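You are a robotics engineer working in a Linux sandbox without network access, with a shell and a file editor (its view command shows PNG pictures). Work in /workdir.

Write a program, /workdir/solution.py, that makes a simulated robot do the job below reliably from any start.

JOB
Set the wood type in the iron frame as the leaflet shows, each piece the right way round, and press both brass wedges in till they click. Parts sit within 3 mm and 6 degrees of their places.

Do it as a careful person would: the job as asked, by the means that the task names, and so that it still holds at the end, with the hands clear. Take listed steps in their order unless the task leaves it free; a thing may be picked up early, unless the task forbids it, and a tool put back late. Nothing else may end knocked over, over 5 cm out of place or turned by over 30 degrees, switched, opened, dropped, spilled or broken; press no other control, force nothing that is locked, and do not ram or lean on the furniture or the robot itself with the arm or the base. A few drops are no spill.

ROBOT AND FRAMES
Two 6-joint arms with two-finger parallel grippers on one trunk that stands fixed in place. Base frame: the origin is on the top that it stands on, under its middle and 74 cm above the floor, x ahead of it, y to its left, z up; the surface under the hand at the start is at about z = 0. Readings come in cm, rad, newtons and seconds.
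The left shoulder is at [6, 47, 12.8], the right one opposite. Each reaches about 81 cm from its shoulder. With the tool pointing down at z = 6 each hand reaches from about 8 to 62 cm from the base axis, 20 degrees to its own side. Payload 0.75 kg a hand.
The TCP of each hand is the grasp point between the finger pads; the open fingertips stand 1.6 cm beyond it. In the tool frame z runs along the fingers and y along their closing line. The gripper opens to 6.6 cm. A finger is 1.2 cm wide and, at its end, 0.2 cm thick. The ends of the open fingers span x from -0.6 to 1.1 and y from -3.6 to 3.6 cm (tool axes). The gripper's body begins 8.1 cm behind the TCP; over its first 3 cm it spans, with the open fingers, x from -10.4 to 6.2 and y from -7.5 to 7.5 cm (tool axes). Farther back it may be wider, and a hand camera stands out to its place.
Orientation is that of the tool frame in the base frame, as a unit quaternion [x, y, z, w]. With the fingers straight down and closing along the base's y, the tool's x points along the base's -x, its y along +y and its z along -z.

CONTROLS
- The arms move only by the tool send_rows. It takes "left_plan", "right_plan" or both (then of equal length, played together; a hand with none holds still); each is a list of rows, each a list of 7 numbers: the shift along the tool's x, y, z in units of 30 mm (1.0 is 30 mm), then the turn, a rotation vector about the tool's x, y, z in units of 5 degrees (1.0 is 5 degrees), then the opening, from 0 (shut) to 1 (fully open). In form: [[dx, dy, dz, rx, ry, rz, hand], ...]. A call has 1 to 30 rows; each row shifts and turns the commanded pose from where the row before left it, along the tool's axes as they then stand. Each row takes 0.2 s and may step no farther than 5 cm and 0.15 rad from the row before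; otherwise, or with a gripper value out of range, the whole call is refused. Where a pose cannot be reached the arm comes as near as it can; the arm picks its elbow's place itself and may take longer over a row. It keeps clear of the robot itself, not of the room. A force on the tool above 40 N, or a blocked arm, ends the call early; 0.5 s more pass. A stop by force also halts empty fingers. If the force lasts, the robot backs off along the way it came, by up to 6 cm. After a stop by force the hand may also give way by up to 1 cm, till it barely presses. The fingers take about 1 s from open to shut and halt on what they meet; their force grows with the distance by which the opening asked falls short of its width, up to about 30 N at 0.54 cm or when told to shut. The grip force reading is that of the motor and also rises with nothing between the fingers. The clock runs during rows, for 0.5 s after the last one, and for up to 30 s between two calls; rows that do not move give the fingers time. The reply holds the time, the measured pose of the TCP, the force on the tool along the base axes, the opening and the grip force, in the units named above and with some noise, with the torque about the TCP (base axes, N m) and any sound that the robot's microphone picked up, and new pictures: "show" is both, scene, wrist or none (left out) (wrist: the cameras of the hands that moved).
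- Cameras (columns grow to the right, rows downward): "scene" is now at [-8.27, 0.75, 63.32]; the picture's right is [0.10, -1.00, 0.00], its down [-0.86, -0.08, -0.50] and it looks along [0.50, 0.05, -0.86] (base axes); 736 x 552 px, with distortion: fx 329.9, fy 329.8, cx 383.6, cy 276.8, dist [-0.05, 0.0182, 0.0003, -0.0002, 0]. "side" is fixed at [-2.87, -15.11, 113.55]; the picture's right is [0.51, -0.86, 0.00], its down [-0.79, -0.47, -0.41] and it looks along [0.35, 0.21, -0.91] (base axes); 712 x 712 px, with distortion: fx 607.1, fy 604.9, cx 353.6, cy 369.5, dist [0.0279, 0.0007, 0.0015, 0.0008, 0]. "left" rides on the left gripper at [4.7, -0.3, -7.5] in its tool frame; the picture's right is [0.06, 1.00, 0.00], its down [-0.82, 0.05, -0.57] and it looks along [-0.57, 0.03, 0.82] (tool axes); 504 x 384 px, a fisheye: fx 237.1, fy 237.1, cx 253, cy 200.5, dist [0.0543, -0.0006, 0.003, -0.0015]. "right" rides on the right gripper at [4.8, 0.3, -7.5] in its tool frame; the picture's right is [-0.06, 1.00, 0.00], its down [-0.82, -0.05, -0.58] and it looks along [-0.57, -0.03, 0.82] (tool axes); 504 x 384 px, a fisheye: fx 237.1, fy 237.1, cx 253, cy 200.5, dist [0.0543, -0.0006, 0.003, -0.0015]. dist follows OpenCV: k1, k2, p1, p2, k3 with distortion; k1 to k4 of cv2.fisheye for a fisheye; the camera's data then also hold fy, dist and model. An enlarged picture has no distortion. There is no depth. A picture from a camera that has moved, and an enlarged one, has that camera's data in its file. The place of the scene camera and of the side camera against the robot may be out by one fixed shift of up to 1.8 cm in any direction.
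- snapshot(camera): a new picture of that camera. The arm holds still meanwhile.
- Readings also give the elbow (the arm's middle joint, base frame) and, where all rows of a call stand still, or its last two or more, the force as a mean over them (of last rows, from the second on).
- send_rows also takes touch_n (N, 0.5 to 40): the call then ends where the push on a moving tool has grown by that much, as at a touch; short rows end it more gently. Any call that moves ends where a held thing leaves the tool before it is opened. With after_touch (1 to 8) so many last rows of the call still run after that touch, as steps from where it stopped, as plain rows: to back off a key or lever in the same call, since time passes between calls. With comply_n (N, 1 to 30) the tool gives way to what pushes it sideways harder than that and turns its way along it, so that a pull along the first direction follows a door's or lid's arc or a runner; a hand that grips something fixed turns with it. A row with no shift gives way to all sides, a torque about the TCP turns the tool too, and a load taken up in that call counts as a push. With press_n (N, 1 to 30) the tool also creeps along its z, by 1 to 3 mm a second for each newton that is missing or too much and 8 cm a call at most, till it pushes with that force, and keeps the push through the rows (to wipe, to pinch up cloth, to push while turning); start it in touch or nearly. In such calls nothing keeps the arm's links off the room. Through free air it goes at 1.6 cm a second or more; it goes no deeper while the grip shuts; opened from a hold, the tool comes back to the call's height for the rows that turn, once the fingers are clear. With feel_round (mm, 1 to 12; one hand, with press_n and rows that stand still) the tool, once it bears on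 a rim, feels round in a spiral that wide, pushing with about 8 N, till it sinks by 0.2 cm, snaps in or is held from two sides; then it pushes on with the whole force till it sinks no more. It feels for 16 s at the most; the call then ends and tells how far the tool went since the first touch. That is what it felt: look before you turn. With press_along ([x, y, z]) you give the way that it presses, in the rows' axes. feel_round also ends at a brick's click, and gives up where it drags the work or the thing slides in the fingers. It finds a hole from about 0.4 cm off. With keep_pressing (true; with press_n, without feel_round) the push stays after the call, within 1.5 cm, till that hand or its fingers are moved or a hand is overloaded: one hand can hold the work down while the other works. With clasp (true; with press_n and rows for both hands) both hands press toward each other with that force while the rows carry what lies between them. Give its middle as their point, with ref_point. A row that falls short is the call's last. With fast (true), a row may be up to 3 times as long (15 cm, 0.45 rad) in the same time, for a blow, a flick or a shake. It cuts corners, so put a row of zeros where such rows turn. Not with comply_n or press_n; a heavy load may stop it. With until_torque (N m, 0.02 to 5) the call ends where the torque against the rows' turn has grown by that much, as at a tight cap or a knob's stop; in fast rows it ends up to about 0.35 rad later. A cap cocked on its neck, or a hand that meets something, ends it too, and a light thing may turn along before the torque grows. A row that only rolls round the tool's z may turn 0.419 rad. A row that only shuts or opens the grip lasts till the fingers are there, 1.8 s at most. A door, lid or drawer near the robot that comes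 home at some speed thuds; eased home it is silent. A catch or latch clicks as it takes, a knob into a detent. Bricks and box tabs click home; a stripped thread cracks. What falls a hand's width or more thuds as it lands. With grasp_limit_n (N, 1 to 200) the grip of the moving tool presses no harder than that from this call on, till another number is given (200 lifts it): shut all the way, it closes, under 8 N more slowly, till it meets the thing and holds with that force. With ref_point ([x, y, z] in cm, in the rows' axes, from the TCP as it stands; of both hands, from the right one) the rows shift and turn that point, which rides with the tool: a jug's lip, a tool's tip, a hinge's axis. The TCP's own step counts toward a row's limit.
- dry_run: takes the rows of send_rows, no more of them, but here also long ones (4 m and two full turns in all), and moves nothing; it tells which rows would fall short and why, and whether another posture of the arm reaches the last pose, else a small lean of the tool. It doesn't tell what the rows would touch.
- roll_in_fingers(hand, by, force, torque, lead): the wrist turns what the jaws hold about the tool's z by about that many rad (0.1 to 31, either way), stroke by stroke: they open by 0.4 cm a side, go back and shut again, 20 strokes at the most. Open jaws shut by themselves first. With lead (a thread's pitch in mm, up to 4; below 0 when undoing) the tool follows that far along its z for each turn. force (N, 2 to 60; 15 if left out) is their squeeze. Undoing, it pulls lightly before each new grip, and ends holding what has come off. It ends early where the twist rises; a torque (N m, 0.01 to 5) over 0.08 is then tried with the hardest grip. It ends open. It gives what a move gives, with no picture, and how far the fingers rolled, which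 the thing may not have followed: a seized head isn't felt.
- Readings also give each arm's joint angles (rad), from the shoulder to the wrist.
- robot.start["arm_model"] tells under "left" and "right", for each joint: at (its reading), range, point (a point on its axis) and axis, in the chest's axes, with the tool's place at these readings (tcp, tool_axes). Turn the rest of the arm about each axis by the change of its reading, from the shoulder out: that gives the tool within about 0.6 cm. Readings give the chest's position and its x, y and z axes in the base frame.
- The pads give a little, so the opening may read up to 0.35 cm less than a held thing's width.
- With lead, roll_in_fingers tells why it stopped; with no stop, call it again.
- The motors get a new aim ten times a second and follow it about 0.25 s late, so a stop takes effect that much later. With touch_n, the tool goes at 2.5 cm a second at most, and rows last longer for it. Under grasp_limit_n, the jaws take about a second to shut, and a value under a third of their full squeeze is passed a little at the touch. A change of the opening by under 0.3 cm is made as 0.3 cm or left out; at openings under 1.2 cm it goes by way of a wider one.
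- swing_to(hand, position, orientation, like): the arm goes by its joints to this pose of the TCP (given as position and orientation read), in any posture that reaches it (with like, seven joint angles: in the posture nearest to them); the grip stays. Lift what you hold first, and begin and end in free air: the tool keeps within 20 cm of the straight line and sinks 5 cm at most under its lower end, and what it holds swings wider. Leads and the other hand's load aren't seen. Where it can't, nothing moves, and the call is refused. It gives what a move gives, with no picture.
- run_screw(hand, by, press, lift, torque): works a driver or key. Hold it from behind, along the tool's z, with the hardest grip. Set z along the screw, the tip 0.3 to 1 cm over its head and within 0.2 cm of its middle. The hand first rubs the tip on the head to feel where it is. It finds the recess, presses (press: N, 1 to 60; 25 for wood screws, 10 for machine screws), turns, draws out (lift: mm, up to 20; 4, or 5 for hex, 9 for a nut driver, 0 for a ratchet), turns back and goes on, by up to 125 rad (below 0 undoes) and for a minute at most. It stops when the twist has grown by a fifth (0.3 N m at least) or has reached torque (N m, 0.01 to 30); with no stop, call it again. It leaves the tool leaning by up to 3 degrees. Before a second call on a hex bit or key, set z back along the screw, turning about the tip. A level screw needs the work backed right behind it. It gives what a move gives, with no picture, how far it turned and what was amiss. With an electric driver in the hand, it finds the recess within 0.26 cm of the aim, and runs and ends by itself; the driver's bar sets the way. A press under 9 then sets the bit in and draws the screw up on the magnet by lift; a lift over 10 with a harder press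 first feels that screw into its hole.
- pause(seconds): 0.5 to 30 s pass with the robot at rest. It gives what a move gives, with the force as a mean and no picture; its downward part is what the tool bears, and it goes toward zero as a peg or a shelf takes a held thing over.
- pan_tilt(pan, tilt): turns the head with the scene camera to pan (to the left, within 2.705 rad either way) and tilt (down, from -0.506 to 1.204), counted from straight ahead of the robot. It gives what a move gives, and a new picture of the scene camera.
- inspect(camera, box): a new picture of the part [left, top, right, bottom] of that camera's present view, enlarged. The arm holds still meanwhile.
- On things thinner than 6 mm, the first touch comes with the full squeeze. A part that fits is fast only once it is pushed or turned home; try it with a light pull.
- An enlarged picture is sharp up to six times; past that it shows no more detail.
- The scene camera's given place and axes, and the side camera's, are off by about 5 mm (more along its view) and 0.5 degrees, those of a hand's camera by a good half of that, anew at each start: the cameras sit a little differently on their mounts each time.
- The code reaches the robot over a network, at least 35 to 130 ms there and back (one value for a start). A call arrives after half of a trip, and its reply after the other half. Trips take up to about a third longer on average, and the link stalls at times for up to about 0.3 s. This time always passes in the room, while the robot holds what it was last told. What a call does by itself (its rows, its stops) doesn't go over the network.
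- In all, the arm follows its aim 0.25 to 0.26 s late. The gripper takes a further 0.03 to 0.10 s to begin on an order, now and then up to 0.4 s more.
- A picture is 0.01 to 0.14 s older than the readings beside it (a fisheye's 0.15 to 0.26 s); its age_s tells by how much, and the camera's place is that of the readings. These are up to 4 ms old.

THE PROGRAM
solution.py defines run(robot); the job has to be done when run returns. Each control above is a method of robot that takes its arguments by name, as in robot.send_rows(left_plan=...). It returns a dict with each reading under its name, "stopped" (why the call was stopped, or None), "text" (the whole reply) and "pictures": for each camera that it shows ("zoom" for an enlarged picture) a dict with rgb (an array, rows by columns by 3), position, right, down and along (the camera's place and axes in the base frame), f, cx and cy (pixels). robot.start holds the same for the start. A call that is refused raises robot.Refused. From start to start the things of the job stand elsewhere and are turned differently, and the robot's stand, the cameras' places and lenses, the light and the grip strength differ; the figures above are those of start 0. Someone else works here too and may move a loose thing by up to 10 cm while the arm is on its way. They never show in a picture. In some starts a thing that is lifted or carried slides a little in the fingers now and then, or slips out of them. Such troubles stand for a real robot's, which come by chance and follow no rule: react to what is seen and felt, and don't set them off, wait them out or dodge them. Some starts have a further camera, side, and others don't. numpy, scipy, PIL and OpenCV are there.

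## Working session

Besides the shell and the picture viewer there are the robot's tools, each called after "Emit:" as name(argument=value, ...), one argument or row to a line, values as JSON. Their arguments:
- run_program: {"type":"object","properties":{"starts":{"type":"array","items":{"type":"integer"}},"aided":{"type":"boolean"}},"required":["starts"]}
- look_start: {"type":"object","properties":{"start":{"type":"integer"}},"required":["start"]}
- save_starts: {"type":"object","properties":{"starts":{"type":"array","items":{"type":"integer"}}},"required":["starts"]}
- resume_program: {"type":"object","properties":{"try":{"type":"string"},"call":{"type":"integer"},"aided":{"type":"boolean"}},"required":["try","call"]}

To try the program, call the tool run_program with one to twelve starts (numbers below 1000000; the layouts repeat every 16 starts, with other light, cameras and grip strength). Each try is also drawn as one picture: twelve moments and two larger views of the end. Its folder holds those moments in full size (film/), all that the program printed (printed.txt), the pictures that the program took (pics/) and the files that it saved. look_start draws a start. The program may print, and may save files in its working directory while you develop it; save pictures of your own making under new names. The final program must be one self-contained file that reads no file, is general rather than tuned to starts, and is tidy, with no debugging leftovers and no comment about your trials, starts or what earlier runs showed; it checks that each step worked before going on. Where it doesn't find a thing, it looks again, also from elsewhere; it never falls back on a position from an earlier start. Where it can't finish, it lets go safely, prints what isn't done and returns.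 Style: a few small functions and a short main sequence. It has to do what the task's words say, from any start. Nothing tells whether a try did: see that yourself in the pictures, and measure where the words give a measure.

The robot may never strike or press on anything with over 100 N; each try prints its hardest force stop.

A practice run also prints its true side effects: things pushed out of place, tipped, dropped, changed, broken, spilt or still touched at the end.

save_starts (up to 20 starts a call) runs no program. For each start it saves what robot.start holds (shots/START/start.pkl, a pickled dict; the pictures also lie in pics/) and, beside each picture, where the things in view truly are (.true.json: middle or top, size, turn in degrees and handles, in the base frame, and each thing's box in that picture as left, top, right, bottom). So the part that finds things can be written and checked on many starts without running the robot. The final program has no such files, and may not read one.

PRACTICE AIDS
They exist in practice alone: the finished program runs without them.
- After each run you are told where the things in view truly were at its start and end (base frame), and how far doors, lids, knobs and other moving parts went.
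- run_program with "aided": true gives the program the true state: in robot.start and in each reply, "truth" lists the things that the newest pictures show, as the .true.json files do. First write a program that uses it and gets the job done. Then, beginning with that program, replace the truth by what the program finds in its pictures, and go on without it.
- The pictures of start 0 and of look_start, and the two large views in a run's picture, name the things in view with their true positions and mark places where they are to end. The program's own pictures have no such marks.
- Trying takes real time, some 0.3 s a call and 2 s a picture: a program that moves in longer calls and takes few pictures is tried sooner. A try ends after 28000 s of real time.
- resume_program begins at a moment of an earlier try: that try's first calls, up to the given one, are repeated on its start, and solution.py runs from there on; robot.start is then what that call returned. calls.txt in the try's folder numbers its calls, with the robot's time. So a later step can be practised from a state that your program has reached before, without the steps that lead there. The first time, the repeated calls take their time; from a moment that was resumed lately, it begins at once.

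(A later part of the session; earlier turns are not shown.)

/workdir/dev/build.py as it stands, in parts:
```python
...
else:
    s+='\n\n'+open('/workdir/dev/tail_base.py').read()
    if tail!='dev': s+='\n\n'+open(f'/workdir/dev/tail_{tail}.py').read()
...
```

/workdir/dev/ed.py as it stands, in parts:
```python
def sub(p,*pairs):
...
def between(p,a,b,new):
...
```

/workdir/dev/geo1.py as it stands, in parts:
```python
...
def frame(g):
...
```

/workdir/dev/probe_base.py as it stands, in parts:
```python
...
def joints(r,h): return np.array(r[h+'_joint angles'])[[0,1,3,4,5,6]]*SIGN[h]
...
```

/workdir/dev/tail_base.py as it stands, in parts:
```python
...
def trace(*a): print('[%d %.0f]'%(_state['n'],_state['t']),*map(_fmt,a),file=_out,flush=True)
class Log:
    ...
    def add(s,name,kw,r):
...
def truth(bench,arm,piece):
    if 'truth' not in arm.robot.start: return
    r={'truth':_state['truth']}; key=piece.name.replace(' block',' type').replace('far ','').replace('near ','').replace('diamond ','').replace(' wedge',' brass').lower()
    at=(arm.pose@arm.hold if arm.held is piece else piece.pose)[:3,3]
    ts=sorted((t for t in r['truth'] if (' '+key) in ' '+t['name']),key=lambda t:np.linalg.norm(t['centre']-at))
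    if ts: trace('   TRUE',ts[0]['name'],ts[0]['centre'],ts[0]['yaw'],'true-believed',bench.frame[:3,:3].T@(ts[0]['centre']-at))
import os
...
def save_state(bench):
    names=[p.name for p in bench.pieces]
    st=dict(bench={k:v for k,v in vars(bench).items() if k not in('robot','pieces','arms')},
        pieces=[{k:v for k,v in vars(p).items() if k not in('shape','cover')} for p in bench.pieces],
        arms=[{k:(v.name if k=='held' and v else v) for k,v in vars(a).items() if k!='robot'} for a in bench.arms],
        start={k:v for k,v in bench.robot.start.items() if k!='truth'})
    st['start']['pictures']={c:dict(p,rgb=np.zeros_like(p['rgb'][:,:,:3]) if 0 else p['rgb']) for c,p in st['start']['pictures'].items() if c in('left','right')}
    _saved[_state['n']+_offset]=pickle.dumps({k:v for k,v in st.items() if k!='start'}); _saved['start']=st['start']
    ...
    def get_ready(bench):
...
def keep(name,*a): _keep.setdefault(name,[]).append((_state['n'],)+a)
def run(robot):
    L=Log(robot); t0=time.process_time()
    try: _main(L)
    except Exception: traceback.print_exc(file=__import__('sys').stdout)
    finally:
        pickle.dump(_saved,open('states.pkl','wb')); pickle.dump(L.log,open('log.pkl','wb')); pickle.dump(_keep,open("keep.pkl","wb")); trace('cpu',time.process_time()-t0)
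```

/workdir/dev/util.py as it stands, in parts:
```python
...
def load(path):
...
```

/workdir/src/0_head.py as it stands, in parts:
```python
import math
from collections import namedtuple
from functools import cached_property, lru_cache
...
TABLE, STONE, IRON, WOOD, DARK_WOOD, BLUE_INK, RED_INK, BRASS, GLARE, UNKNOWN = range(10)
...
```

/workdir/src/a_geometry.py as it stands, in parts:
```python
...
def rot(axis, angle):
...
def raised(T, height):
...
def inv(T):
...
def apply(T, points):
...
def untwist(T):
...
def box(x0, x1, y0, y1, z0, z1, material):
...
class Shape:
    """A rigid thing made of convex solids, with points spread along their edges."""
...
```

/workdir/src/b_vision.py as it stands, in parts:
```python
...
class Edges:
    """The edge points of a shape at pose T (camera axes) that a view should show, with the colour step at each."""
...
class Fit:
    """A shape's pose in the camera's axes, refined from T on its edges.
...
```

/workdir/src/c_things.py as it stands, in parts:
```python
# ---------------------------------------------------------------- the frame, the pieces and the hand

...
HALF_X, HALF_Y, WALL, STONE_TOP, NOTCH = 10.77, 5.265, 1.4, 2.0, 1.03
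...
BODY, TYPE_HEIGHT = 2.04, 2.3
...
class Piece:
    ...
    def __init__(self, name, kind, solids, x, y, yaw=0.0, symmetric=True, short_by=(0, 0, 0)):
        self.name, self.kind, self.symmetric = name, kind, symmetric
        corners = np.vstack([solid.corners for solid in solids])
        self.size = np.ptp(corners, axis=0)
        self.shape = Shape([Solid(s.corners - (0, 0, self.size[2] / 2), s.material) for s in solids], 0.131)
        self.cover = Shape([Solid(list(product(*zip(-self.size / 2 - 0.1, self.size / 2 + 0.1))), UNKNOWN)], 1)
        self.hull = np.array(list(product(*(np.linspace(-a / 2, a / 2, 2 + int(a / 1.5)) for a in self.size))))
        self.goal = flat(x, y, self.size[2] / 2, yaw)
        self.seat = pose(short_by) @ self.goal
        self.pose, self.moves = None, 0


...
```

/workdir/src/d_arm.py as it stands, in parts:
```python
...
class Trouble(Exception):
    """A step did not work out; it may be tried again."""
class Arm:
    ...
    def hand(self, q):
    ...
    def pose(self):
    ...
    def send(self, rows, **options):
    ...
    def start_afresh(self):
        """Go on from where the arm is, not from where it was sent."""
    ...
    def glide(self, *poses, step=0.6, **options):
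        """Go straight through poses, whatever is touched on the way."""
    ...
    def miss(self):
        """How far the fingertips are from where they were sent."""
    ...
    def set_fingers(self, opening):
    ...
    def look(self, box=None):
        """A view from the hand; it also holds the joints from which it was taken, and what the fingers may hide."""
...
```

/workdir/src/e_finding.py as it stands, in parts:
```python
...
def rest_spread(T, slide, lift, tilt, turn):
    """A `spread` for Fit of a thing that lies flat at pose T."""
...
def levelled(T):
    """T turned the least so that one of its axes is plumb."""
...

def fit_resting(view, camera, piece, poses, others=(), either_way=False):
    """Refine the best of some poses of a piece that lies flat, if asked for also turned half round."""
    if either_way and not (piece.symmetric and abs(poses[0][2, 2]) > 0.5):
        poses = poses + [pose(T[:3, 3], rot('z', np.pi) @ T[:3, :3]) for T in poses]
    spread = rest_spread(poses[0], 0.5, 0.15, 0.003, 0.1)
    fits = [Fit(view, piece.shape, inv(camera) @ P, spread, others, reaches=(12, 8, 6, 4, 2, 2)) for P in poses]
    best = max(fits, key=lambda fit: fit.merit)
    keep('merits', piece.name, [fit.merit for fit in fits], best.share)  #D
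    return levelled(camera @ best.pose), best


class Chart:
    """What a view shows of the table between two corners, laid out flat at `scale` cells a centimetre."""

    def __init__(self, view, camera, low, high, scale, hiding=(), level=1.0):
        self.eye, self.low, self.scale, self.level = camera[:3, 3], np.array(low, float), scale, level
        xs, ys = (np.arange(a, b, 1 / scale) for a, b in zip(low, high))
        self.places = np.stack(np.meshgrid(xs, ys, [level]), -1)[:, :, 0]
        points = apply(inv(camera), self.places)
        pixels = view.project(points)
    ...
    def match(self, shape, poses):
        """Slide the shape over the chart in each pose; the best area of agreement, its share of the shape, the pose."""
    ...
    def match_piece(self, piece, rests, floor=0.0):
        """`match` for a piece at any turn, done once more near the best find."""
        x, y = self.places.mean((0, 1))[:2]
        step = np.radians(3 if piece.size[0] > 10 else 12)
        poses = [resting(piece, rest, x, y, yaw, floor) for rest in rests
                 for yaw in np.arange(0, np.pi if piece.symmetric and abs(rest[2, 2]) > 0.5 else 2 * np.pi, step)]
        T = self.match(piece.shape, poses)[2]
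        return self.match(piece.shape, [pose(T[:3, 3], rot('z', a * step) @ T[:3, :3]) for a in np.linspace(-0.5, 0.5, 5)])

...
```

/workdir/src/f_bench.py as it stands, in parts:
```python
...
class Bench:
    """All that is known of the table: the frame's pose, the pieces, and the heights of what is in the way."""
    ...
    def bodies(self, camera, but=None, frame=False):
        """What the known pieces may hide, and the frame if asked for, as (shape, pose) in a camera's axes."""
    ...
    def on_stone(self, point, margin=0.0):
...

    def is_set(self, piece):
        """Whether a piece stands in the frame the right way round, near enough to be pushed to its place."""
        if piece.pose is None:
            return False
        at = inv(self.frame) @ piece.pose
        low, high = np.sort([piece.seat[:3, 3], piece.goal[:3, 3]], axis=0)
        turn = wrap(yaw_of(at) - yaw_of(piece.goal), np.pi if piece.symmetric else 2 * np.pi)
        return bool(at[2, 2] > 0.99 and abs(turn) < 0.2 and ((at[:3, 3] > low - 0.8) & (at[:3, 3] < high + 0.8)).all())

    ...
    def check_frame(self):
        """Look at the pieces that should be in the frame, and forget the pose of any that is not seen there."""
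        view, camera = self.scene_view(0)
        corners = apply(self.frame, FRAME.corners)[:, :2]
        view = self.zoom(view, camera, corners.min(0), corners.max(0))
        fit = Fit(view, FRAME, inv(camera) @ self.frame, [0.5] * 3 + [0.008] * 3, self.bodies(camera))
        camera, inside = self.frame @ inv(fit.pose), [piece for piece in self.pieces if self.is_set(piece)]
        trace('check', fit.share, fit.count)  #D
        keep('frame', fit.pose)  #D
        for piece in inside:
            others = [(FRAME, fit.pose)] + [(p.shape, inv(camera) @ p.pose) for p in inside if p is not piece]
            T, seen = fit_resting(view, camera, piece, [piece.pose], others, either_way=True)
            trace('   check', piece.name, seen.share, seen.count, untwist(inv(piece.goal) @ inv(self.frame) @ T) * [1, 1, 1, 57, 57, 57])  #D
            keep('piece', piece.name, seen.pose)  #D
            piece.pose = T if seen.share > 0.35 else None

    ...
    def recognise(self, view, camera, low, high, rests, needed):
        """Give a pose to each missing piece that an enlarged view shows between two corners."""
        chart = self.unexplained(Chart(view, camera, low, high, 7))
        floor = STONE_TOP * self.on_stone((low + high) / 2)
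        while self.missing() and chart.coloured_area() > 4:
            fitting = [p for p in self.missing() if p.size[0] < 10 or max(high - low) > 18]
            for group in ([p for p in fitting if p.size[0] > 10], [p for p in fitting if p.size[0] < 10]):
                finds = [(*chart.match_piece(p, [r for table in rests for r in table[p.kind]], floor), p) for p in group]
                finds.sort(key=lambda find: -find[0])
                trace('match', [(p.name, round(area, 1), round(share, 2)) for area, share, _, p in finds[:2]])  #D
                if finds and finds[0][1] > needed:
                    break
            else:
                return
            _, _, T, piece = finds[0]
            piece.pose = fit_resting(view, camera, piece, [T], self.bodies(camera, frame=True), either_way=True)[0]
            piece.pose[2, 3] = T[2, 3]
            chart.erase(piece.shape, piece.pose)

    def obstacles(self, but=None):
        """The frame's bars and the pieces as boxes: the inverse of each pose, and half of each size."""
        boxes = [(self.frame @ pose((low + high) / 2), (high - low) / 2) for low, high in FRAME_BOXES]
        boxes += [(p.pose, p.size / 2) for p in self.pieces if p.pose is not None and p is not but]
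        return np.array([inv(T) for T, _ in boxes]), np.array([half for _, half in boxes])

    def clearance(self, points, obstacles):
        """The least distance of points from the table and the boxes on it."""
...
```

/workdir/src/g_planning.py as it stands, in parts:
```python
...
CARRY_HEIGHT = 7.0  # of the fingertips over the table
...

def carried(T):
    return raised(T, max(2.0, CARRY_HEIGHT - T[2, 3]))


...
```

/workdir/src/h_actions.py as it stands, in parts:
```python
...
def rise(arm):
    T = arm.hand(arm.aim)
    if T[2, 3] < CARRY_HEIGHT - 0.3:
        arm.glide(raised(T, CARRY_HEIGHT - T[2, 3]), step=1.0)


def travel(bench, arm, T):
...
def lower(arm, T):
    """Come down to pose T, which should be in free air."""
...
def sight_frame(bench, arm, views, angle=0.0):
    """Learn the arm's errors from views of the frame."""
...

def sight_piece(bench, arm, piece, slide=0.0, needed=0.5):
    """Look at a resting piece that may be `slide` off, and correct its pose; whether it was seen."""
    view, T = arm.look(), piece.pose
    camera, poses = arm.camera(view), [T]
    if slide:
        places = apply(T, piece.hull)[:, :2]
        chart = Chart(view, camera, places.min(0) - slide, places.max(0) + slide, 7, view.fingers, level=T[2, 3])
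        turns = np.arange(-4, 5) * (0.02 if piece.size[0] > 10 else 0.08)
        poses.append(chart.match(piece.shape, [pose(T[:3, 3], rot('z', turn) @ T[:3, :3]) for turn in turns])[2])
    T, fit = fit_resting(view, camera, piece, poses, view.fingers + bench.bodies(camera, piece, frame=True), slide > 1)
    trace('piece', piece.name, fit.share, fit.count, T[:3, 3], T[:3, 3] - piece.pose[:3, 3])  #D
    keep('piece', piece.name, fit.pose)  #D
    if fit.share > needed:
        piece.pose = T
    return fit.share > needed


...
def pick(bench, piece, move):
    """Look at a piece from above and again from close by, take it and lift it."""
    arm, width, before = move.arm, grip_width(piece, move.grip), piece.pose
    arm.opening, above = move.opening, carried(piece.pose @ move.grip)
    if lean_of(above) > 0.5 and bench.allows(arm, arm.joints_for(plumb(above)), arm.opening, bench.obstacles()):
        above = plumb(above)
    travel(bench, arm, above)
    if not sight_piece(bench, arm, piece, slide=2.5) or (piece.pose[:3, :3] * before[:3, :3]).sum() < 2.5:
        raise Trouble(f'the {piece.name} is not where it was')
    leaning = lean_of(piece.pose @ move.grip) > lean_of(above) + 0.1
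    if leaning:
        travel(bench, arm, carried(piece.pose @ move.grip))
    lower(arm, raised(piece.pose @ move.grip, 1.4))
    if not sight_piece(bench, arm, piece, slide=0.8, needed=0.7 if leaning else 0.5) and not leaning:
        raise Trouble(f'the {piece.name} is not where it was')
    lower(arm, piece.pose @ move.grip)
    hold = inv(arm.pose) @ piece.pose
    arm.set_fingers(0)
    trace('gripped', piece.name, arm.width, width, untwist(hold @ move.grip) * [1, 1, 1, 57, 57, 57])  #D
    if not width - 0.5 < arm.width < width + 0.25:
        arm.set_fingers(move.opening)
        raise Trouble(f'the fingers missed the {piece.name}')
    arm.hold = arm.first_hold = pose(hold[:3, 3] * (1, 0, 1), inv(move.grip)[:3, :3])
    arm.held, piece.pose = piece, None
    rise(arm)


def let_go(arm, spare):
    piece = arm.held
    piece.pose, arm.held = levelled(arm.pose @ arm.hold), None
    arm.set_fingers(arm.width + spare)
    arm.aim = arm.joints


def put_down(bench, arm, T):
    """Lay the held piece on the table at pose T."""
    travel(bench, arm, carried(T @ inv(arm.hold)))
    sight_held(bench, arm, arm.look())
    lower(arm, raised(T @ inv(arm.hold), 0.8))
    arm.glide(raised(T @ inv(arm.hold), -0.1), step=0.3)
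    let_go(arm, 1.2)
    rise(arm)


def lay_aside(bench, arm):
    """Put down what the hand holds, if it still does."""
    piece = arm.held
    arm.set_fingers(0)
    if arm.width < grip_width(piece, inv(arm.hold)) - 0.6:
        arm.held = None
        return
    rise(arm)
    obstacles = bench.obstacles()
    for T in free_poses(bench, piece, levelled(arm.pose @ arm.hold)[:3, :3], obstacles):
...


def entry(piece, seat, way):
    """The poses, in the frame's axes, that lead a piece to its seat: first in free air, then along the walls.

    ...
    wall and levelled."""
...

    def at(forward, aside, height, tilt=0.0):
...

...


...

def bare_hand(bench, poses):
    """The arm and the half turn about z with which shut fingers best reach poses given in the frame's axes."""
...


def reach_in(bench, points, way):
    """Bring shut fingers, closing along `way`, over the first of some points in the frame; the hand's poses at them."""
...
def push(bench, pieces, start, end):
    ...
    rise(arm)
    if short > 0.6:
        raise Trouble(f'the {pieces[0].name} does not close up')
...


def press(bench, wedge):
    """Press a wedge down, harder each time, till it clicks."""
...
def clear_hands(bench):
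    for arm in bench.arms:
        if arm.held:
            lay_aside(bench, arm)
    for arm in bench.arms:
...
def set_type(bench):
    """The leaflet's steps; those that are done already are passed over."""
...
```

View /workdir/pics/a.png

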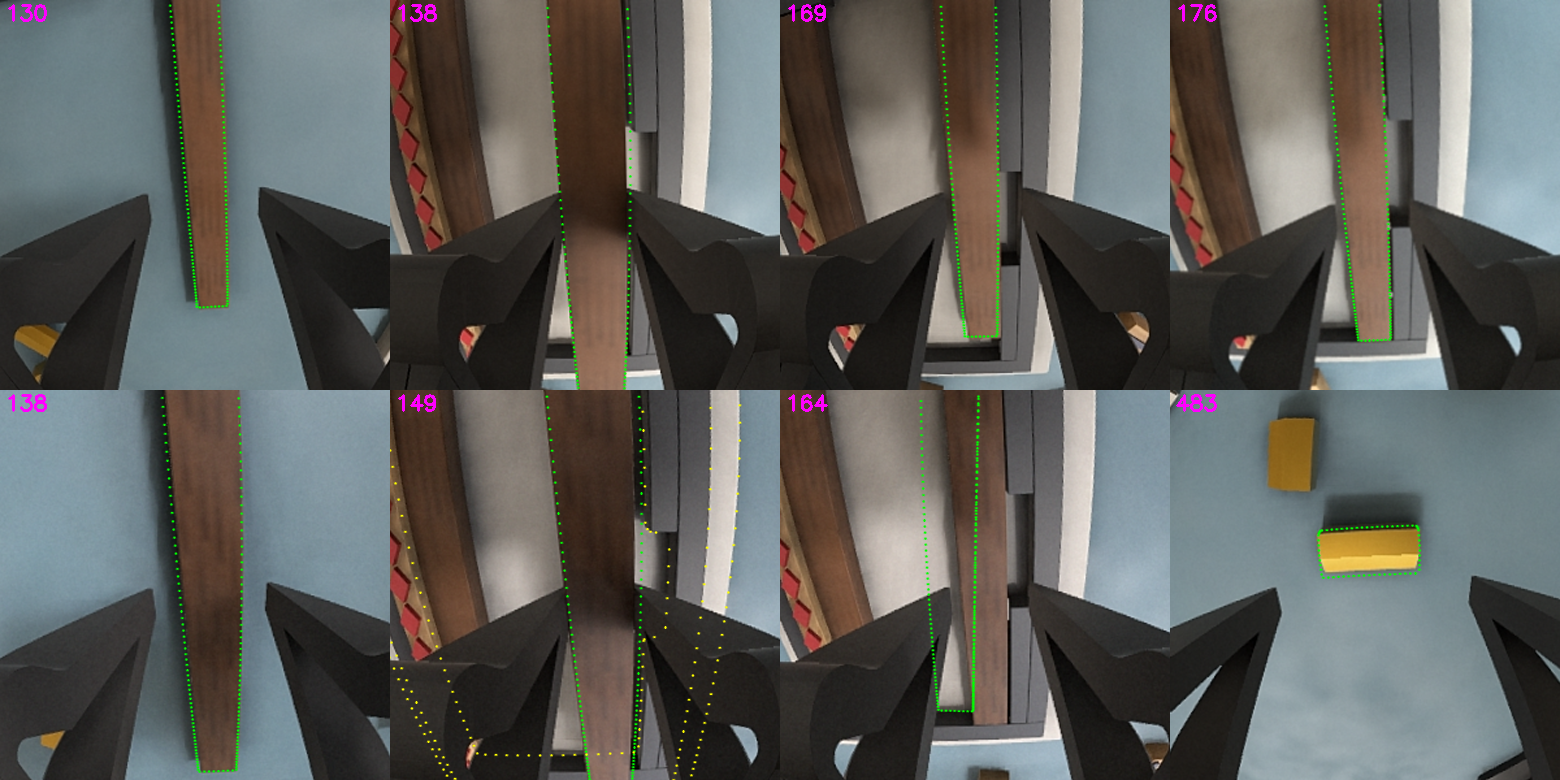

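```bash
cd /workdir/dev; cat > slips.py <<'E'
import sys,pickle,glob,numpy as np
from scipy.spatial.transform import Rotation as R
np.set_printoptions(precision=2,suppress=True)
for run in sorted(sum((glob.glob('/workdir/runs/'+a+'*') for a in sys.argv[1:]),[])):
    log=pickle.load(open(run+'/log.pkl','rb')); prev={}; still={}
    for i,(n,kw,d) in enumerate(log):
        if d.get('stopped'): print(run[-12:],i,'STOP',d['stopped'])
        if d.get('heard') and d['heard']!='snap': print(run[-12:],i,'heard',d['heard'])
        if not d.get('truth') or 'left_position' not in d: continue
        holding=False
        for s in ('left','right'):
            if d[s+'_grip_force']>10 and d[s+'_width']>0.5:
                holding=True
                p=np.array(d[s+'_position']); Rm=R.from_quat(d[s+'_orientation']).as_matrix()
                tip=p+Rm@[0.5,0,1.6]
                name=prev[s][0] if s in prev else min(d['truth'],key=lambda t:np.linalg.norm(t['centre']-tip))['name']
                c=[t for t in d['truth'] if t['name']==name]
                if not c: continue
                t=min(c,key=lambda t:np.linalg.norm(t['centre']-tip))
                rel=Rm.T@(t['centre']-tip); cur=(name,rel,tip,t['size'])
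                if s in prev and np.linalg.norm(tip-prev[s][2])<4 and np.linalg.norm(rel-prev[s][1])>0.3: print(run[-12:],i,s,name,'slid',rel-prev[s][1],'tip z %.1f'%tip[2])
                prev[s]=cur
            else: prev.pop(s,None)
E
python slips.py 015 014_start1 013; python - <<'E'
import pickle
log=pickle.load(open('/workdir/runs/015_start2/log.pkl','rb'))
print(log[138][2]['truth'][0])
import numpy as np
from scipy.spatial.transform import Rotation as R
for i in range(132,142):
    n,kw,d=log[i]
    if 'right_position' in d:
        p=np.array(d['right_position']); Rm=R.from_quat(d['right_orientation']).as_matrix(); tip=p+Rm@[0.5,0,1.6]
        t=min([t for t in d['truth'] if 'stick' in t['name']],key=lambda t:np.linalg.norm(t['centre']-tip)); print(i,n,(Rm.T@(t['centre']-tip)).round(2),t['size'],d['right_width'])
E
```

```text
s/013_start0 435 STOP stopped in row 22 (right hand): the force on the tool passed its limit at 40 N (the readings are from after the stop); the commanded pose is now the measured one
s/014_start1 244 left letter k type block slid [ 1.14  0.31 -0.15] tip z 7.1
s/014_start1 505 right long brass wedge slid [ 0.4  -0.07  0.09] tip z 4.4
s/014_start1 556 right short brass wedge slid [-0.24 -0.18 -0.11] tip z 7.8
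s/015_start2 266 left letter s type block slid [ 0.28  0.12 -0.03] tip z 7.1
s/015_start2 343 left letter a type block slid [ 0.02 -0.29  0.1 ] tip z 8.2
s/015_start2 529 right long brass wedge slid [ 0.32 -0.05 -0.03] tip z 5.0
s/015_start3 498 right short brass wedge slid [ 0.01 -0.49  0.02] tip z 7.9
s/015_start4 547 right long brass wedge slid [-0.48 -0.08 -0.03] tip z 4.9
s/015_start4 597 right short brass wedge slid [-0.29  0.34  0.21] tip z 4.1
{'name': 'star type block', 'centre': [39.9, 39.8, 1.2], 'size': [2.5, 4.2, 2.3], 'yaw': 36.0, 'tilt': 0, 'foot_top_z': [0.0, 2.3]}
133 send_rows [-0.66  0.56 -0.04] [21.4, 2.1, 1.4] 3.69
134 send_rows [-0.72  0.39 -0.14] [21.4, 2.1, 1.4] 1.98
135 send_rows [-0.72  0.3  -0.2 ] [21.4, 2.1, 1.4] 1.98
136 send_rows [-1.45  0.45 -0.26] [21.4, 2.1, 1.4] 1.98
137 send_rows [-1.48  0.43 -0.26] [21.4, 2.1, 1.4] 1.98
139 send_rows [-1.48  0.35 -0.24] [21.4, 2.1, 1.4] 1.98
140 send_rows [-1.43  0.33 -0.24] [21.4, 2.1, 1.4] 1.98
```

```bash
cd /workdir; grep -v -e match -e route -e settle runs/014_start1/trace.txt | grep -A12 "MOVE K" | cut -c1-150; python - <<'E'
import pickle
import numpy as np
from scipy.spatial.transform import Rotation as R
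for run,rng,s,key in (('014_start1',range(241,252),'left','letter k'),('015_start2',range(134,142),'right','stick')):
  log=pickle.load(open(f'/workdir/runs/{run}/log.pkl','rb'))
  for i in rng:
    n,kw,d=log[i]
    if 'right_position' in d:
        p=np.array(d[s+'_position']); Rm=R.from_quat(d[s+'_orientation']).as_matrix(); tip=p+Rm@[0.5,0,1.6]
        t=min([t for t in d['truth'] if key in t['name']],key=lambda t:np.linalg.norm(t['centre']-tip)); print(i,d['t'],(Rm.T@(t['centre']-tip)).round(2),t['tilt'],t['foot_top_z'],d[s+'_width'],'handyaw %.0f'%np.degrees(np.arctan2(Rm[1,0],Rm[0,0])),tip.round(1))
E
```

```text
[234 462] MOVE K block left final 0.89 5.80 11.00 11.00
[237 472] piece K block 0.80 275 [29.76 12.54  1.22] [0.03 0.04 0.07]
[239 476] piece K block 0.83 283 [29.75 12.5   1.2 ] [-0.01 -0.04 -0.02]
[242 480] gripped K block 4.09 4.20 [-0.03  0.07  0.   -0.02 -0.26  0.07]
[248 506] held K block 0.77 191 [-0.02  0.01 -0.05  0.02  5.98 -0.02]
[251 511] held K block 0.78 199 [-0.02 -0.   -0.08  0.01  6.13 -0.13]
[251 511] frame left 0.96 200 [ 0.04  0.01 -0.02  0.32  0.04 -0.  ]
[261 522] touch [-0.29 -0.03  0.38] [ 0.53 -0.04 -0.01] aim [0.6 0.  0. ] [ 0.1 -1.6  3.1] 1.21
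[261 522]    TRUE letter k type block [29.6, -6.1, 3.5] -90.00 true-believed [-0.84 -0.77  0.11]
[262 524] touch [-0.04 -0.05 -0.21] [-0.09 -0.17  0.14] aim [-0.25  0.    0.  ] [  5.6 -12.9  -1.3] 1.25
[262 524]    TRUE letter k type block [29.4, -5.5, 3.7] -90.00 true-believed [-0.82 -0.84  0.16]
[263 524] held K block 0.75 197 [-0.01  0.01 -0.03  0.01  5.96 -0.11]
[263 524] seated [-0.09 -0.16  0.19] [-0.04 -0.22 -0.19]
241 478.2 [-0.4  -1.25  0.08] 0 [0.0, 2.3] 5.8 handyaw -28 [28.7 12.2  1.4]
242 479.9 [-0.29 -1.3   0.04] 0 [0.0, 2.3] 4.09 handyaw -28 [28.7 12.3  1.3]
243 482.5 [-0.32 -1.18  0.15] 1 [5.6, 8.0] 4.09 handyaw -28 [28.5 12.3  7. ]
244 489.1 [ 0.82 -0.87 -0.01] 12 [5.3, 8.6] 4.09 handyaw 30 [28.8  9.   7.1]
245 495.8 [-0.02  1.12 -0.2 ] 19 [5.6, 9.2] 4.09 handyaw 157 [28.4  0.9  7.3]
246 502.4 [-1.19 -0.2  -0.35] 3 [6.4, 9.0] 4.09 handyaw -105 [28.7 -6.4  7.6]
247 505.8 [-1.12 -0.42 -0.35] 0 [6.6, 9.0] 4.09 handyaw -92 [29.1 -7.4  7.7]
249 509.6 [-0.97 -0.44 -0.38] 6 [4.6, 7.2] 4.09 handyaw -92 [29.  -7.1  5.8]
250 510.6 [-0.96 -0.45 -0.38] 6 [4.7, 7.3] 4.09 handyaw -92 [29.  -7.2  5.9]
134 283.2 [-0.72  0.39 -0.14] 0 [0.0, 1.4] 1.98 handyaw -176 [ 24.1 -37.9   0.6]
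135 285.8 [-0.72  0.3  -0.2 ] 12 [4.3, 10.0] 1.98 handyaw -176 [ 24.1 -37.6   6.9]
136 292.4 [-1.45  0.45 -0.26] 5 [5.6, 9.0] 1.98 handyaw -94 [31.8 -7.7  7.2]
137 293.8 [-1.48  0.43 -0.26] 5 [5.6, 8.9] 1.98 handyaw -92 [32.2 -6.6  7.2]
139 296.1 [-1.48  0.35 -0.24] 1 [4.4, 6.0] 1.98 handyaw -91 [32.2 -8.   5.3]
140 297.1 [-1.43  0.33 -0.24] 1 [4.8, 6.5] 1.98 handyaw -91 [32.5 -8.2  5.7]
```

```bash
cd /workdir/dev
python - <<'E'
from ed import *
sub('src/c_things.py',
"        self.cover = Shape(",
"""        self.in_hand = self.shape
        if kind == 'wedge':  # its sides mirror what is round them, and only its top can be trusted
            x1, y1, z1 = self.size / 2
            self.in_hand = Shape([box(-x1, x1, -y1, y1, z1 - 0.01, z1, BRASS)], 0.131)
        self.long = self.size[0] > 10
        self.cover = Shape(""")
import re,glob
for f in glob.glob('/workdir/src/[efgh]*.py'):
    s=open(f).read()
    s=s.replace('piece.size[0] > 10','piece.long').replace('p.size[0] > 10','p.long').replace('p.size[0] < 10','not p.long')
    open(f,'w').write(s)
between('src/e_finding.py','def fit_resting','class Chart','''def fit_resting(view, camera, piece, poses, others=(), either_way=False, lift=0.03):
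    """Refine the best of some poses of a piece that lies flat, if asked for also turned half round."""
    if piece.kind == 'wedge':
        across = np.cross(poses[-1][:3, 0], (0, 0, 1))
        poses = poses + [pose(shift * across) @ poses[-1] for shift in (-0.4, -0.2, 0.2, 0.4)]
    reaches = (5, 4, 3, 2, 2) if piece.kind == 'wedge' else (12, 8, 6, 4, 2, 2)
    spread = rest_spread(poses[0], 0.5, lift, 0.003, 0.1)

    def best_fit(turn):
        starts = [pose(T[:3, 3], rot('z', turn) @ T[:3, :3]) for T in poses]
        fits = [Fit(view, piece.shape, inv(camera) @ T, spread, others, reaches) for T in starts]
        return max(fits, key=lambda fit: fit.merit)

    best = best_fit(0)
    if either_way and not (piece.symmetric and abs(poses[0][2, 2]) > 0.5):
        turned = best_fit(np.pi)
        trace('      merits', piece.name, best.merit, turned.merit)  #D
        best = turned if turned.merit > best.merit + either_way else best
    return levelled(camera @ best.pose), best


def fit_askew(view, camera, piece, T, chart, others):
    """Fit a piece that may lie tilted, propped on something, near pose T."""
    along = np.array([0, 0.07, -0.07] if piece.long else [0, 0.2, -0.2, 0.4, -0.4])
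    level = np.flatnonzero(np.abs(T[2, :3]) < 0.7)
    fits = []
    for axis, tilt, height in [(axis, *more) for axis in level
                               for more in product(along if axis else 1.5 * along, (0, -0.6, 0.6))]:
        start = chart.match(piece.shape, [raised(T, height) @ pose(turn=rot('xyz'[axis], tilt))])[2]
        fits.append(Fit(view, piece.shape, inv(camera) @ start, [0.3] * 3 + [0.1, *[0.4 / piece.size[0]] * 2], others))
    best = max(fits, key=lambda fit: fit.merit)
    return camera @ best.pose, best


''')
sub('src/e_finding.py','''either_way=False, lift=0.03):
    """Refine the best of some poses of a piece that lies flat, if asked for also turned half round."""''',
'''doubt=None, lift=0.03):
    """Refine the best of some poses of a piece that lies flat; it is turned half round if that fits better by `doubt`."""''',
"if either_way and not","if doubt is not None and not","best.merit + either_way","best.merit + doubt")
sub('src/f_bench.py',"others, either_way=True)","others, doubt=0.15)",
"""            piece.pose = fit_resting(view, camera, piece, [T], self.bodies(camera, frame=True), either_way=True)[0]
            piece.pose[2, 3] = T[2, 3]
""","""            T = fit_resting(view, camera, piece, [T], self.bodies(camera, frame=True), doubt=0)[0]
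            piece.pose = self.propped(piece, T, camera[:3, 3])
""",
"    def obstacles(self",'''    def propped(self, piece, T, eye):
        """The pose T, brought nearer along the line of sight till the piece is not sunk into anything else."""
        core, obstacles = piece.hull * np.maximum(0.2, 1 - 0.8 / piece.size), self.obstacles(but=piece)
        for height in np.arange(0, 2.5, 0.2):
            P = pose((eye - T[:3, 3]) * height / (eye[2] - T[2, 3])) @ T
            if self.clearance(apply(P, core), obstacles) > 0:
                return P
        return T

    def obstacles(self''',
"""((at[:3, 3] > low - 0.8) & (at[:3, 3] < high + 0.8)).all())""","""((at[:3, 3] > low - slack) & (at[:3, 3] < high + slack)).all())""",
"""        low, high = np.sort([piece.seat[:3, 3], piece.goal[:3, 3]], axis=0)
""","""        low, high = np.sort([piece.seat[:3, 3] * (1, 1, 0) + (0, 0, piece.goal[2, 3]), piece.goal[:3, 3]], axis=0)
        slack = np.array([0.9, 0.9, 0.35])
""")
between('src/h_actions.py','def sight_piece','# ------------------------------------------------------','''def sight_piece(bench, arm, piece, slide, needed=0.5, doubt=None):
    """Look at a resting piece that may be `slide` off, and correct its pose; whether it was seen."""
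    view, T = arm.look(), levelled(piece.pose)
    camera, places = arm.camera(view), apply(T, piece.hull)[:, :2]
    others = view.fingers + bench.bodies(camera, piece, frame=True)
    chart = Chart(view, camera, places.min(0) - slide, places.max(0) + slide, 7, view.fingers, level=T[2, 3])
    turns = np.arange(-4, 5) * (0.02 if piece.long else 0.08)
    slid = chart.match(piece.shape, [pose(T[:3, 3], rot('z', turn) @ T[:3, :3]) for turn in turns])[2]
    T, fit = fit_resting(view, camera, piece, [T, slid], others, doubt, 0.15 if piece.kind in ('block', 'strip') else 0.03)
    if bench.on_stone(T[:3, 3], margin=piece.size[0] / 2) and not bench.lies_flat(piece):
        tilted, askew = fit_askew(view, camera, piece, slid, chart, others)
        trace('   askew?', fit.merit, askew.merit, untwist(inv(T) @ tilted) * [1, 1, 1, 57, 57, 57])  #D
        T, fit = (tilted, askew) if askew.merit > fit.merit + 0.05 else (T, fit)
    trace('piece', piece.name, fit.share, fit.count, T[:3, 3], T[:3, 3] - piece.pose[:3, 3])  #D
    keep('piece', piece.name, fit.pose)  #D
    if fit.share > needed:
        piece.pose = T
    return fit.share > needed


def sight_held(bench, arm, view):
    """Find how the held piece now sits between the fingers; whether it was made out.

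    A plain stick's slide along itself looks like a tilt, and so does a wedge's tilt like a slide."""
    piece, wedge = arm.held, arm.held.kind == 'wedge'
    shape = piece.in_hand if abs(arm.hold[2, 2]) > 0.6 else piece.shape
    others = [] if wedge else view.fingers + bench.bodies(arm.camera(view), frame=True)
    across, gripped = np.abs(arm.hold[1, :3]).round(), inv(arm.mount) @ arm.first_hold
    slide, tilt = (0.04 if piece.kind == 'stick' else 0.15), (0 if wedge else 0.2 / piece.size[0])
    spread = np.r_[slide + (0.04 - slide) * across, 0.006 + tilt * across]
    fit = Fit(view, shape, gripped, spread, others, reaches=(8, 6, 4, 2, 2))
    if fit.share < 0.7:
        shifts = [(0, 0)] if piece.kind == 'stick' else product(np.arange(-1.5, 1.6, 0.15), np.arange(-0.3, 1, 0.15))
        turns = [0] if wedge else np.arange(-0.45, 0.46, 0.015 if piece.long else 0.075)
        slips = [inv(arm.mount) @ pose((x, 0, z), rot('y', turn)) @ arm.first_hold for (x, z), turn in product(shifts, turns)]
        scores = Edges(view, shape, gripped, others).scores(np.array(slips), 3)
        slipped = Fit(view, shape, slips[scores.argmax()], spread, others)
        trace('   slip?', fit.share, fit.count, slipped.share, slipped.count)  #D
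        if slipped.count > 1.15 * fit.count and slipped.share > 0.5:
            fit, arm.first_hold = slipped, arm.mount @ slipped.pose
    trace('held', piece.name, fit.share, fit.count, untwist(inv(gripped) @ fit.pose) * [1, 1, 1, 57, 57, 57])  #D
    keep('held', piece.name, fit.pose)  #D
    if fit.share > 0.4:
        arm.hold = arm.mount @ fit.pose
    return fit.share > 0.4


''')
sub('src/f_bench.py',"    def is_set(self",'''    def lies_flat(self, piece):
        """Whether a piece lies level on the table or on the stone."""
        foot = apply(piece.pose, piece.hull)[:, 2].min()
        return np.abs(piece.pose[2, :3]).max() > 0.999 and min(abs(foot), abs(foot - STONE_TOP)) < 0.35

    def is_set(self''')
sub('src/h_actions.py',"sight_piece(bench, arm, piece, slide=2.5) or","sight_piece(bench, arm, piece, 2.5, doubt=0.15) or",
"sight_piece(bench, arm, piece, slide=0.8, needed","sight_piece(bench, arm, piece, 0.8, needed")
between('src/h_actions.py','def entry(','def bare_hand','''def on_the_way(piece, seat, way, forward, aside, height, tilt=0.0):
    """A pose of a piece near its seat: shifted along itself (`way` tells which end leads), aside, raised and tilted."""
    turn = Rotation.from_rotvec(way * tilt * piece.goal[:3, 1]).as_matrix() @ seat[:3, :3]
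    foot = seat[:3, 3] * (1, 1, 0) + way * forward * piece.goal[:3, 0] + (0, aside, height)
    return pose(foot, turn) @ pose((0, 0, piece.size[2] / 2))


def entry(piece, seat, way):
    """The steps, for `on_the_way`, that lead a piece to its seat: first in free air, then along the walls.

    A piece that fits closely between two walls goes in with one end first, is slid to that wall and levelled."""
    if piece.kind == 'block':
        gap = way * min(0.6, (HALF_X - seat[0, 3] - piece.size[0] / 2) / 2)
        return [(gap, 0, TYPE_HEIGHT + 0.5), (gap, 0, WALL + 0.35)], [(gap, 0, 0.25), (-0.25 * way, 0, 0.25)]
    if piece.kind == 'wedge':
        tilt = math.asin(1.1 / piece.size[0])
        return ([(-0.45, 0, TYPE_HEIGHT + 0.9, tilt), (-0.45, 0, WALL + 0.9, tilt)],
                [(-0.45, 0, WALL, tilt), (0.35, 0, WALL, tilt), (0.3, 0, WALL - 0.55), (0.1, 0, 0.5)])
    aside = -np.sign(seat[1, 3]) if abs(seat[1, 3]) > 3 else 0
    return ([(-1.5, aside, WALL + 1.9, 0.1)],
            [(-1.5, aside, 1.15, 0.1), (0.45, aside, 0.4), (0, aside, 0.2), (0, -0.2 * aside, 0.15), (0, -0.1 * aside, -0.05)])


def feel_for_wall(bench, arm, T, forward):
    """Slide the held piece on from pose T, 1.5 cm short of a wall, till it stops; that tells how it sits in the hand."""
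    for distance in np.arange(1.0, 3.6, 0.5):
        arm.glide(pose(distance * forward) @ T @ inv(arm.hold), step=0.4)
        lag = -arm.miss() @ forward
        trace('   wall?', distance, lag, arm.force)  #D
        if lag > 0.42:
            arm.hold = arm.first_hold = inv(arm.pose) @ pose((1.5 - distance + lag) * forward) @ arm.pose @ arm.hold
            return


def try_entry(bench, arm, seat, way):
    """Lead the held piece into the frame; whether it got down to its seat."""
    piece = arm.held
    free, touching = ([bench.frame @ on_the_way(piece, seat, way, *step) for step in steps] for steps in entry(piece, seat, way))
    travel(bench, arm, carried(free[0] @ inv(arm.hold), piece))
    if not sight_held(bench, arm, arm.look()):
        raise Trouble(f'the {piece.name} cannot be made out in the hand')
    lower(arm, free[0] @ inv(arm.hold))
    view = arm.look()
    sight_held(bench, arm, view)
    sight_frame(bench, arm, [view])
    for T in free:
        lower(arm, T @ inv(arm.hold))
    for T in touching:
        arm.glide(T @ inv(arm.hold), step=0.4)
        trace('touch', untwist(inv(T) @ arm.pose @ arm.hold)[3:] * 57, (inv(bench.frame) @ arm.pose @ arm.hold)[:3, 3] - seat[:3, 3], 'aim', (inv(bench.frame) @ T)[:3, 3] - seat[:3, 3], arm.force, arm.joints[2])  #D
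        truth(bench, arm, piece)  #D
        if piece.long and T is touching[0]:
            feel_for_wall(bench, arm, T, way * bench.frame[:3, 0])
    height = (inv(bench.frame) @ arm.pose @ arm.hold)[2, 3] - piece.goal[2, 3]
    return height < dict(wedge=1.1, block=0.7).get(piece.kind, 0.45)


def insert(bench, arm, seat):
    """Set the held piece on its seat in the frame, and see that it is there."""
    piece = arm.held
    way = np.sign((piece.goal[:3, 0] @ (seat @ inv(arm.hold))[:3, :3]) @ (-1, 1, 0))
    if not any(try_entry(bench, arm, seat, way * end) for end in (1, -1, 1)):
        raise Trouble(f'the {piece.name} does not go into the frame')
    let_go(arm, 0.6)
    piece.pose[2, 3] = STONE_TOP + piece.goal[2, 3]
    rise(arm)
    seen = sight_piece(bench, arm, piece, 1.2, needed=0.35)
    trace('in frame', piece.name, untwist(inv(piece.goal) @ inv(bench.frame) @ piece.pose) * [1, 1, 1, 57, 57, 57])  #D
    truth(bench, arm, piece)  #D
    if not (seen and bench.is_set(piece)):
        raise Trouble(f'the {piece.name} was not seen in its place')


''')
between('src/h_actions.py','def press(','# ------------------------------------------------------','''def bear_down(bench, arm, wedge):
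    """From just above a wedge, press harder and harder; whether it clicked, and where the fingertips got to."""
    arm.heard, down = [], arm.pose[2, :3] * -1
    for force in (6, 14, 21, 28):
        arm.send([[0] * 7] * 12, press_n=force, press_along=list(down))
        tips = (inv(bench.frame) @ arm.pose)[:3, 3]
        trace('press', force, tips, arm.force, arm.heard)  #D
        clicked = any(word in sound for sound in arm.heard for word in ('snap', 'click'))
        if clicked or tips[2] > wedge.size[2] + 0.5:
            break
    arm.send([[*(-0.3 * down), 0, 0, 0, 0]] * 4)
    arm.start_afresh()
    return clicked, tips


def press(bench, wedge):
    """Press a wedge down till it clicks; as the arm gives way sideways under the load, later tries allow for that."""
    save_state(bench)  #D
    if wedge.name in bench.done:
        return
    arm, (above,) = reach_in(bench, [(*wedge.goal[:2, 3], wedge.size[2] + 0.8)], wedge.goal[:3, 1])
    for _ in range(3):
        lower(arm, above)
        clicked, tips = bear_down(bench, arm, wedge)
        truth(bench, arm, wedge)  #D
        if clicked:
            bench.done.add(wedge.name)
            return rise(arm)
        if tips[2] > wedge.size[2] + 0.5:
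            wedge.pose = raised(wedge.pose, tips[2] - wedge.size[2])
            raise Trouble(f'the {wedge.name} stands too high to be in its notch')
        above = pose(bench.frame[:3, :2] @ np.clip(wedge.goal[:2, 3] - tips[:2], -0.25, 0.25)) @ above
    raise Trouble(f'the {wedge.name} did not click')


''')
sub('src/h_actions.py','if short > 0.6:','if short > 0.85:',
"""    T = arm.hand(arm.aim)
    if T[2, 3] < CARRY_HEIGHT - 0.3:
        arm.glide(raised(T, CARRY_HEIGHT - T[2, 3]), step=1.0)""","""    T = arm.hand(arm.aim)
    if T[2, 3] < carry_height(arm.held) - 0.3:
        arm.glide(raised(T, carry_height(arm.held) - T[2, 3]), step=1.0)""",
"carried(T @ inv(arm.hold)))","carried(T @ inv(arm.hold), arm.held))")
sub('src/g_planning.py',"""def carried(T):
    return raised(T, max(2.0, CARRY_HEIGHT - T[2, 3]))""","""def carry_height(piece):
    return CARRY_HEIGHT + 2 * bool(piece and piece.long)


def carried(T, piece=None):
    return raised(T, max(2.0, carry_height(piece) - T[2, 3]))""")
between('src/h_actions.py','def run(robot)',None,'''def give_up(bench):
    """Leave the hands empty and clear, and say what is left to do."""
    for arm, step in product(bench.arms, (lay_aside, park)):
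        try:
            step(bench, arm)
        except (Trouble, bench.robot.Refused) as trouble:
            print(f'The {arm.side} hand is not clear, because {trouble}.')
    for piece in bench.pieces:
        if bench.frame is None or not bench.is_set(piece):
            print(f'Not done: the {piece.name} is not in its place.')
        elif piece.kind == 'wedge' and piece.name not in bench.done:
            print(f'Not done: the {piece.name} was not heard to click.')


def run(robot):
    bench, troubles = Bench(robot), Counter()
    while max(troubles.values(), default=0) < 4 and sum(troubles.values()) < 30:
        try:
            get_ready(bench)
            set_type(bench)
            return print('The type is set, and both wedges have clicked.')
        except (Trouble, robot.Refused) as trouble:
            print(f'Looking again, because {trouble}.')
            trace('TROUBLE', trouble)  #D
            troubles[str(trouble)] += 1
    give_up(bench)
''')
sub('src/0_head.py','import namedtuple','import Counter, namedtuple')
sub('src/h_actions.py',"""    piece = arm.held
    arm.set_fingers(0)
    if arm.width <""","""    piece = arm.held
    if piece is None:
        return
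    arm.set_fingers(0)
    if arm.width <""","""        if arm.held:
            lay_aside(bench, arm)""","""        lay_aside(bench, arm)""")
sub('dev/tail_base.py',"ts[0]['yaw'],'true","ts[0]['yaw'],'tilt',ts[0]['tilt'],'true","not in('shape','cover')","not in('shape','cover','in_hand')")
E
cd ..; python dev/build.py
```

```text
built 1729 lines
```

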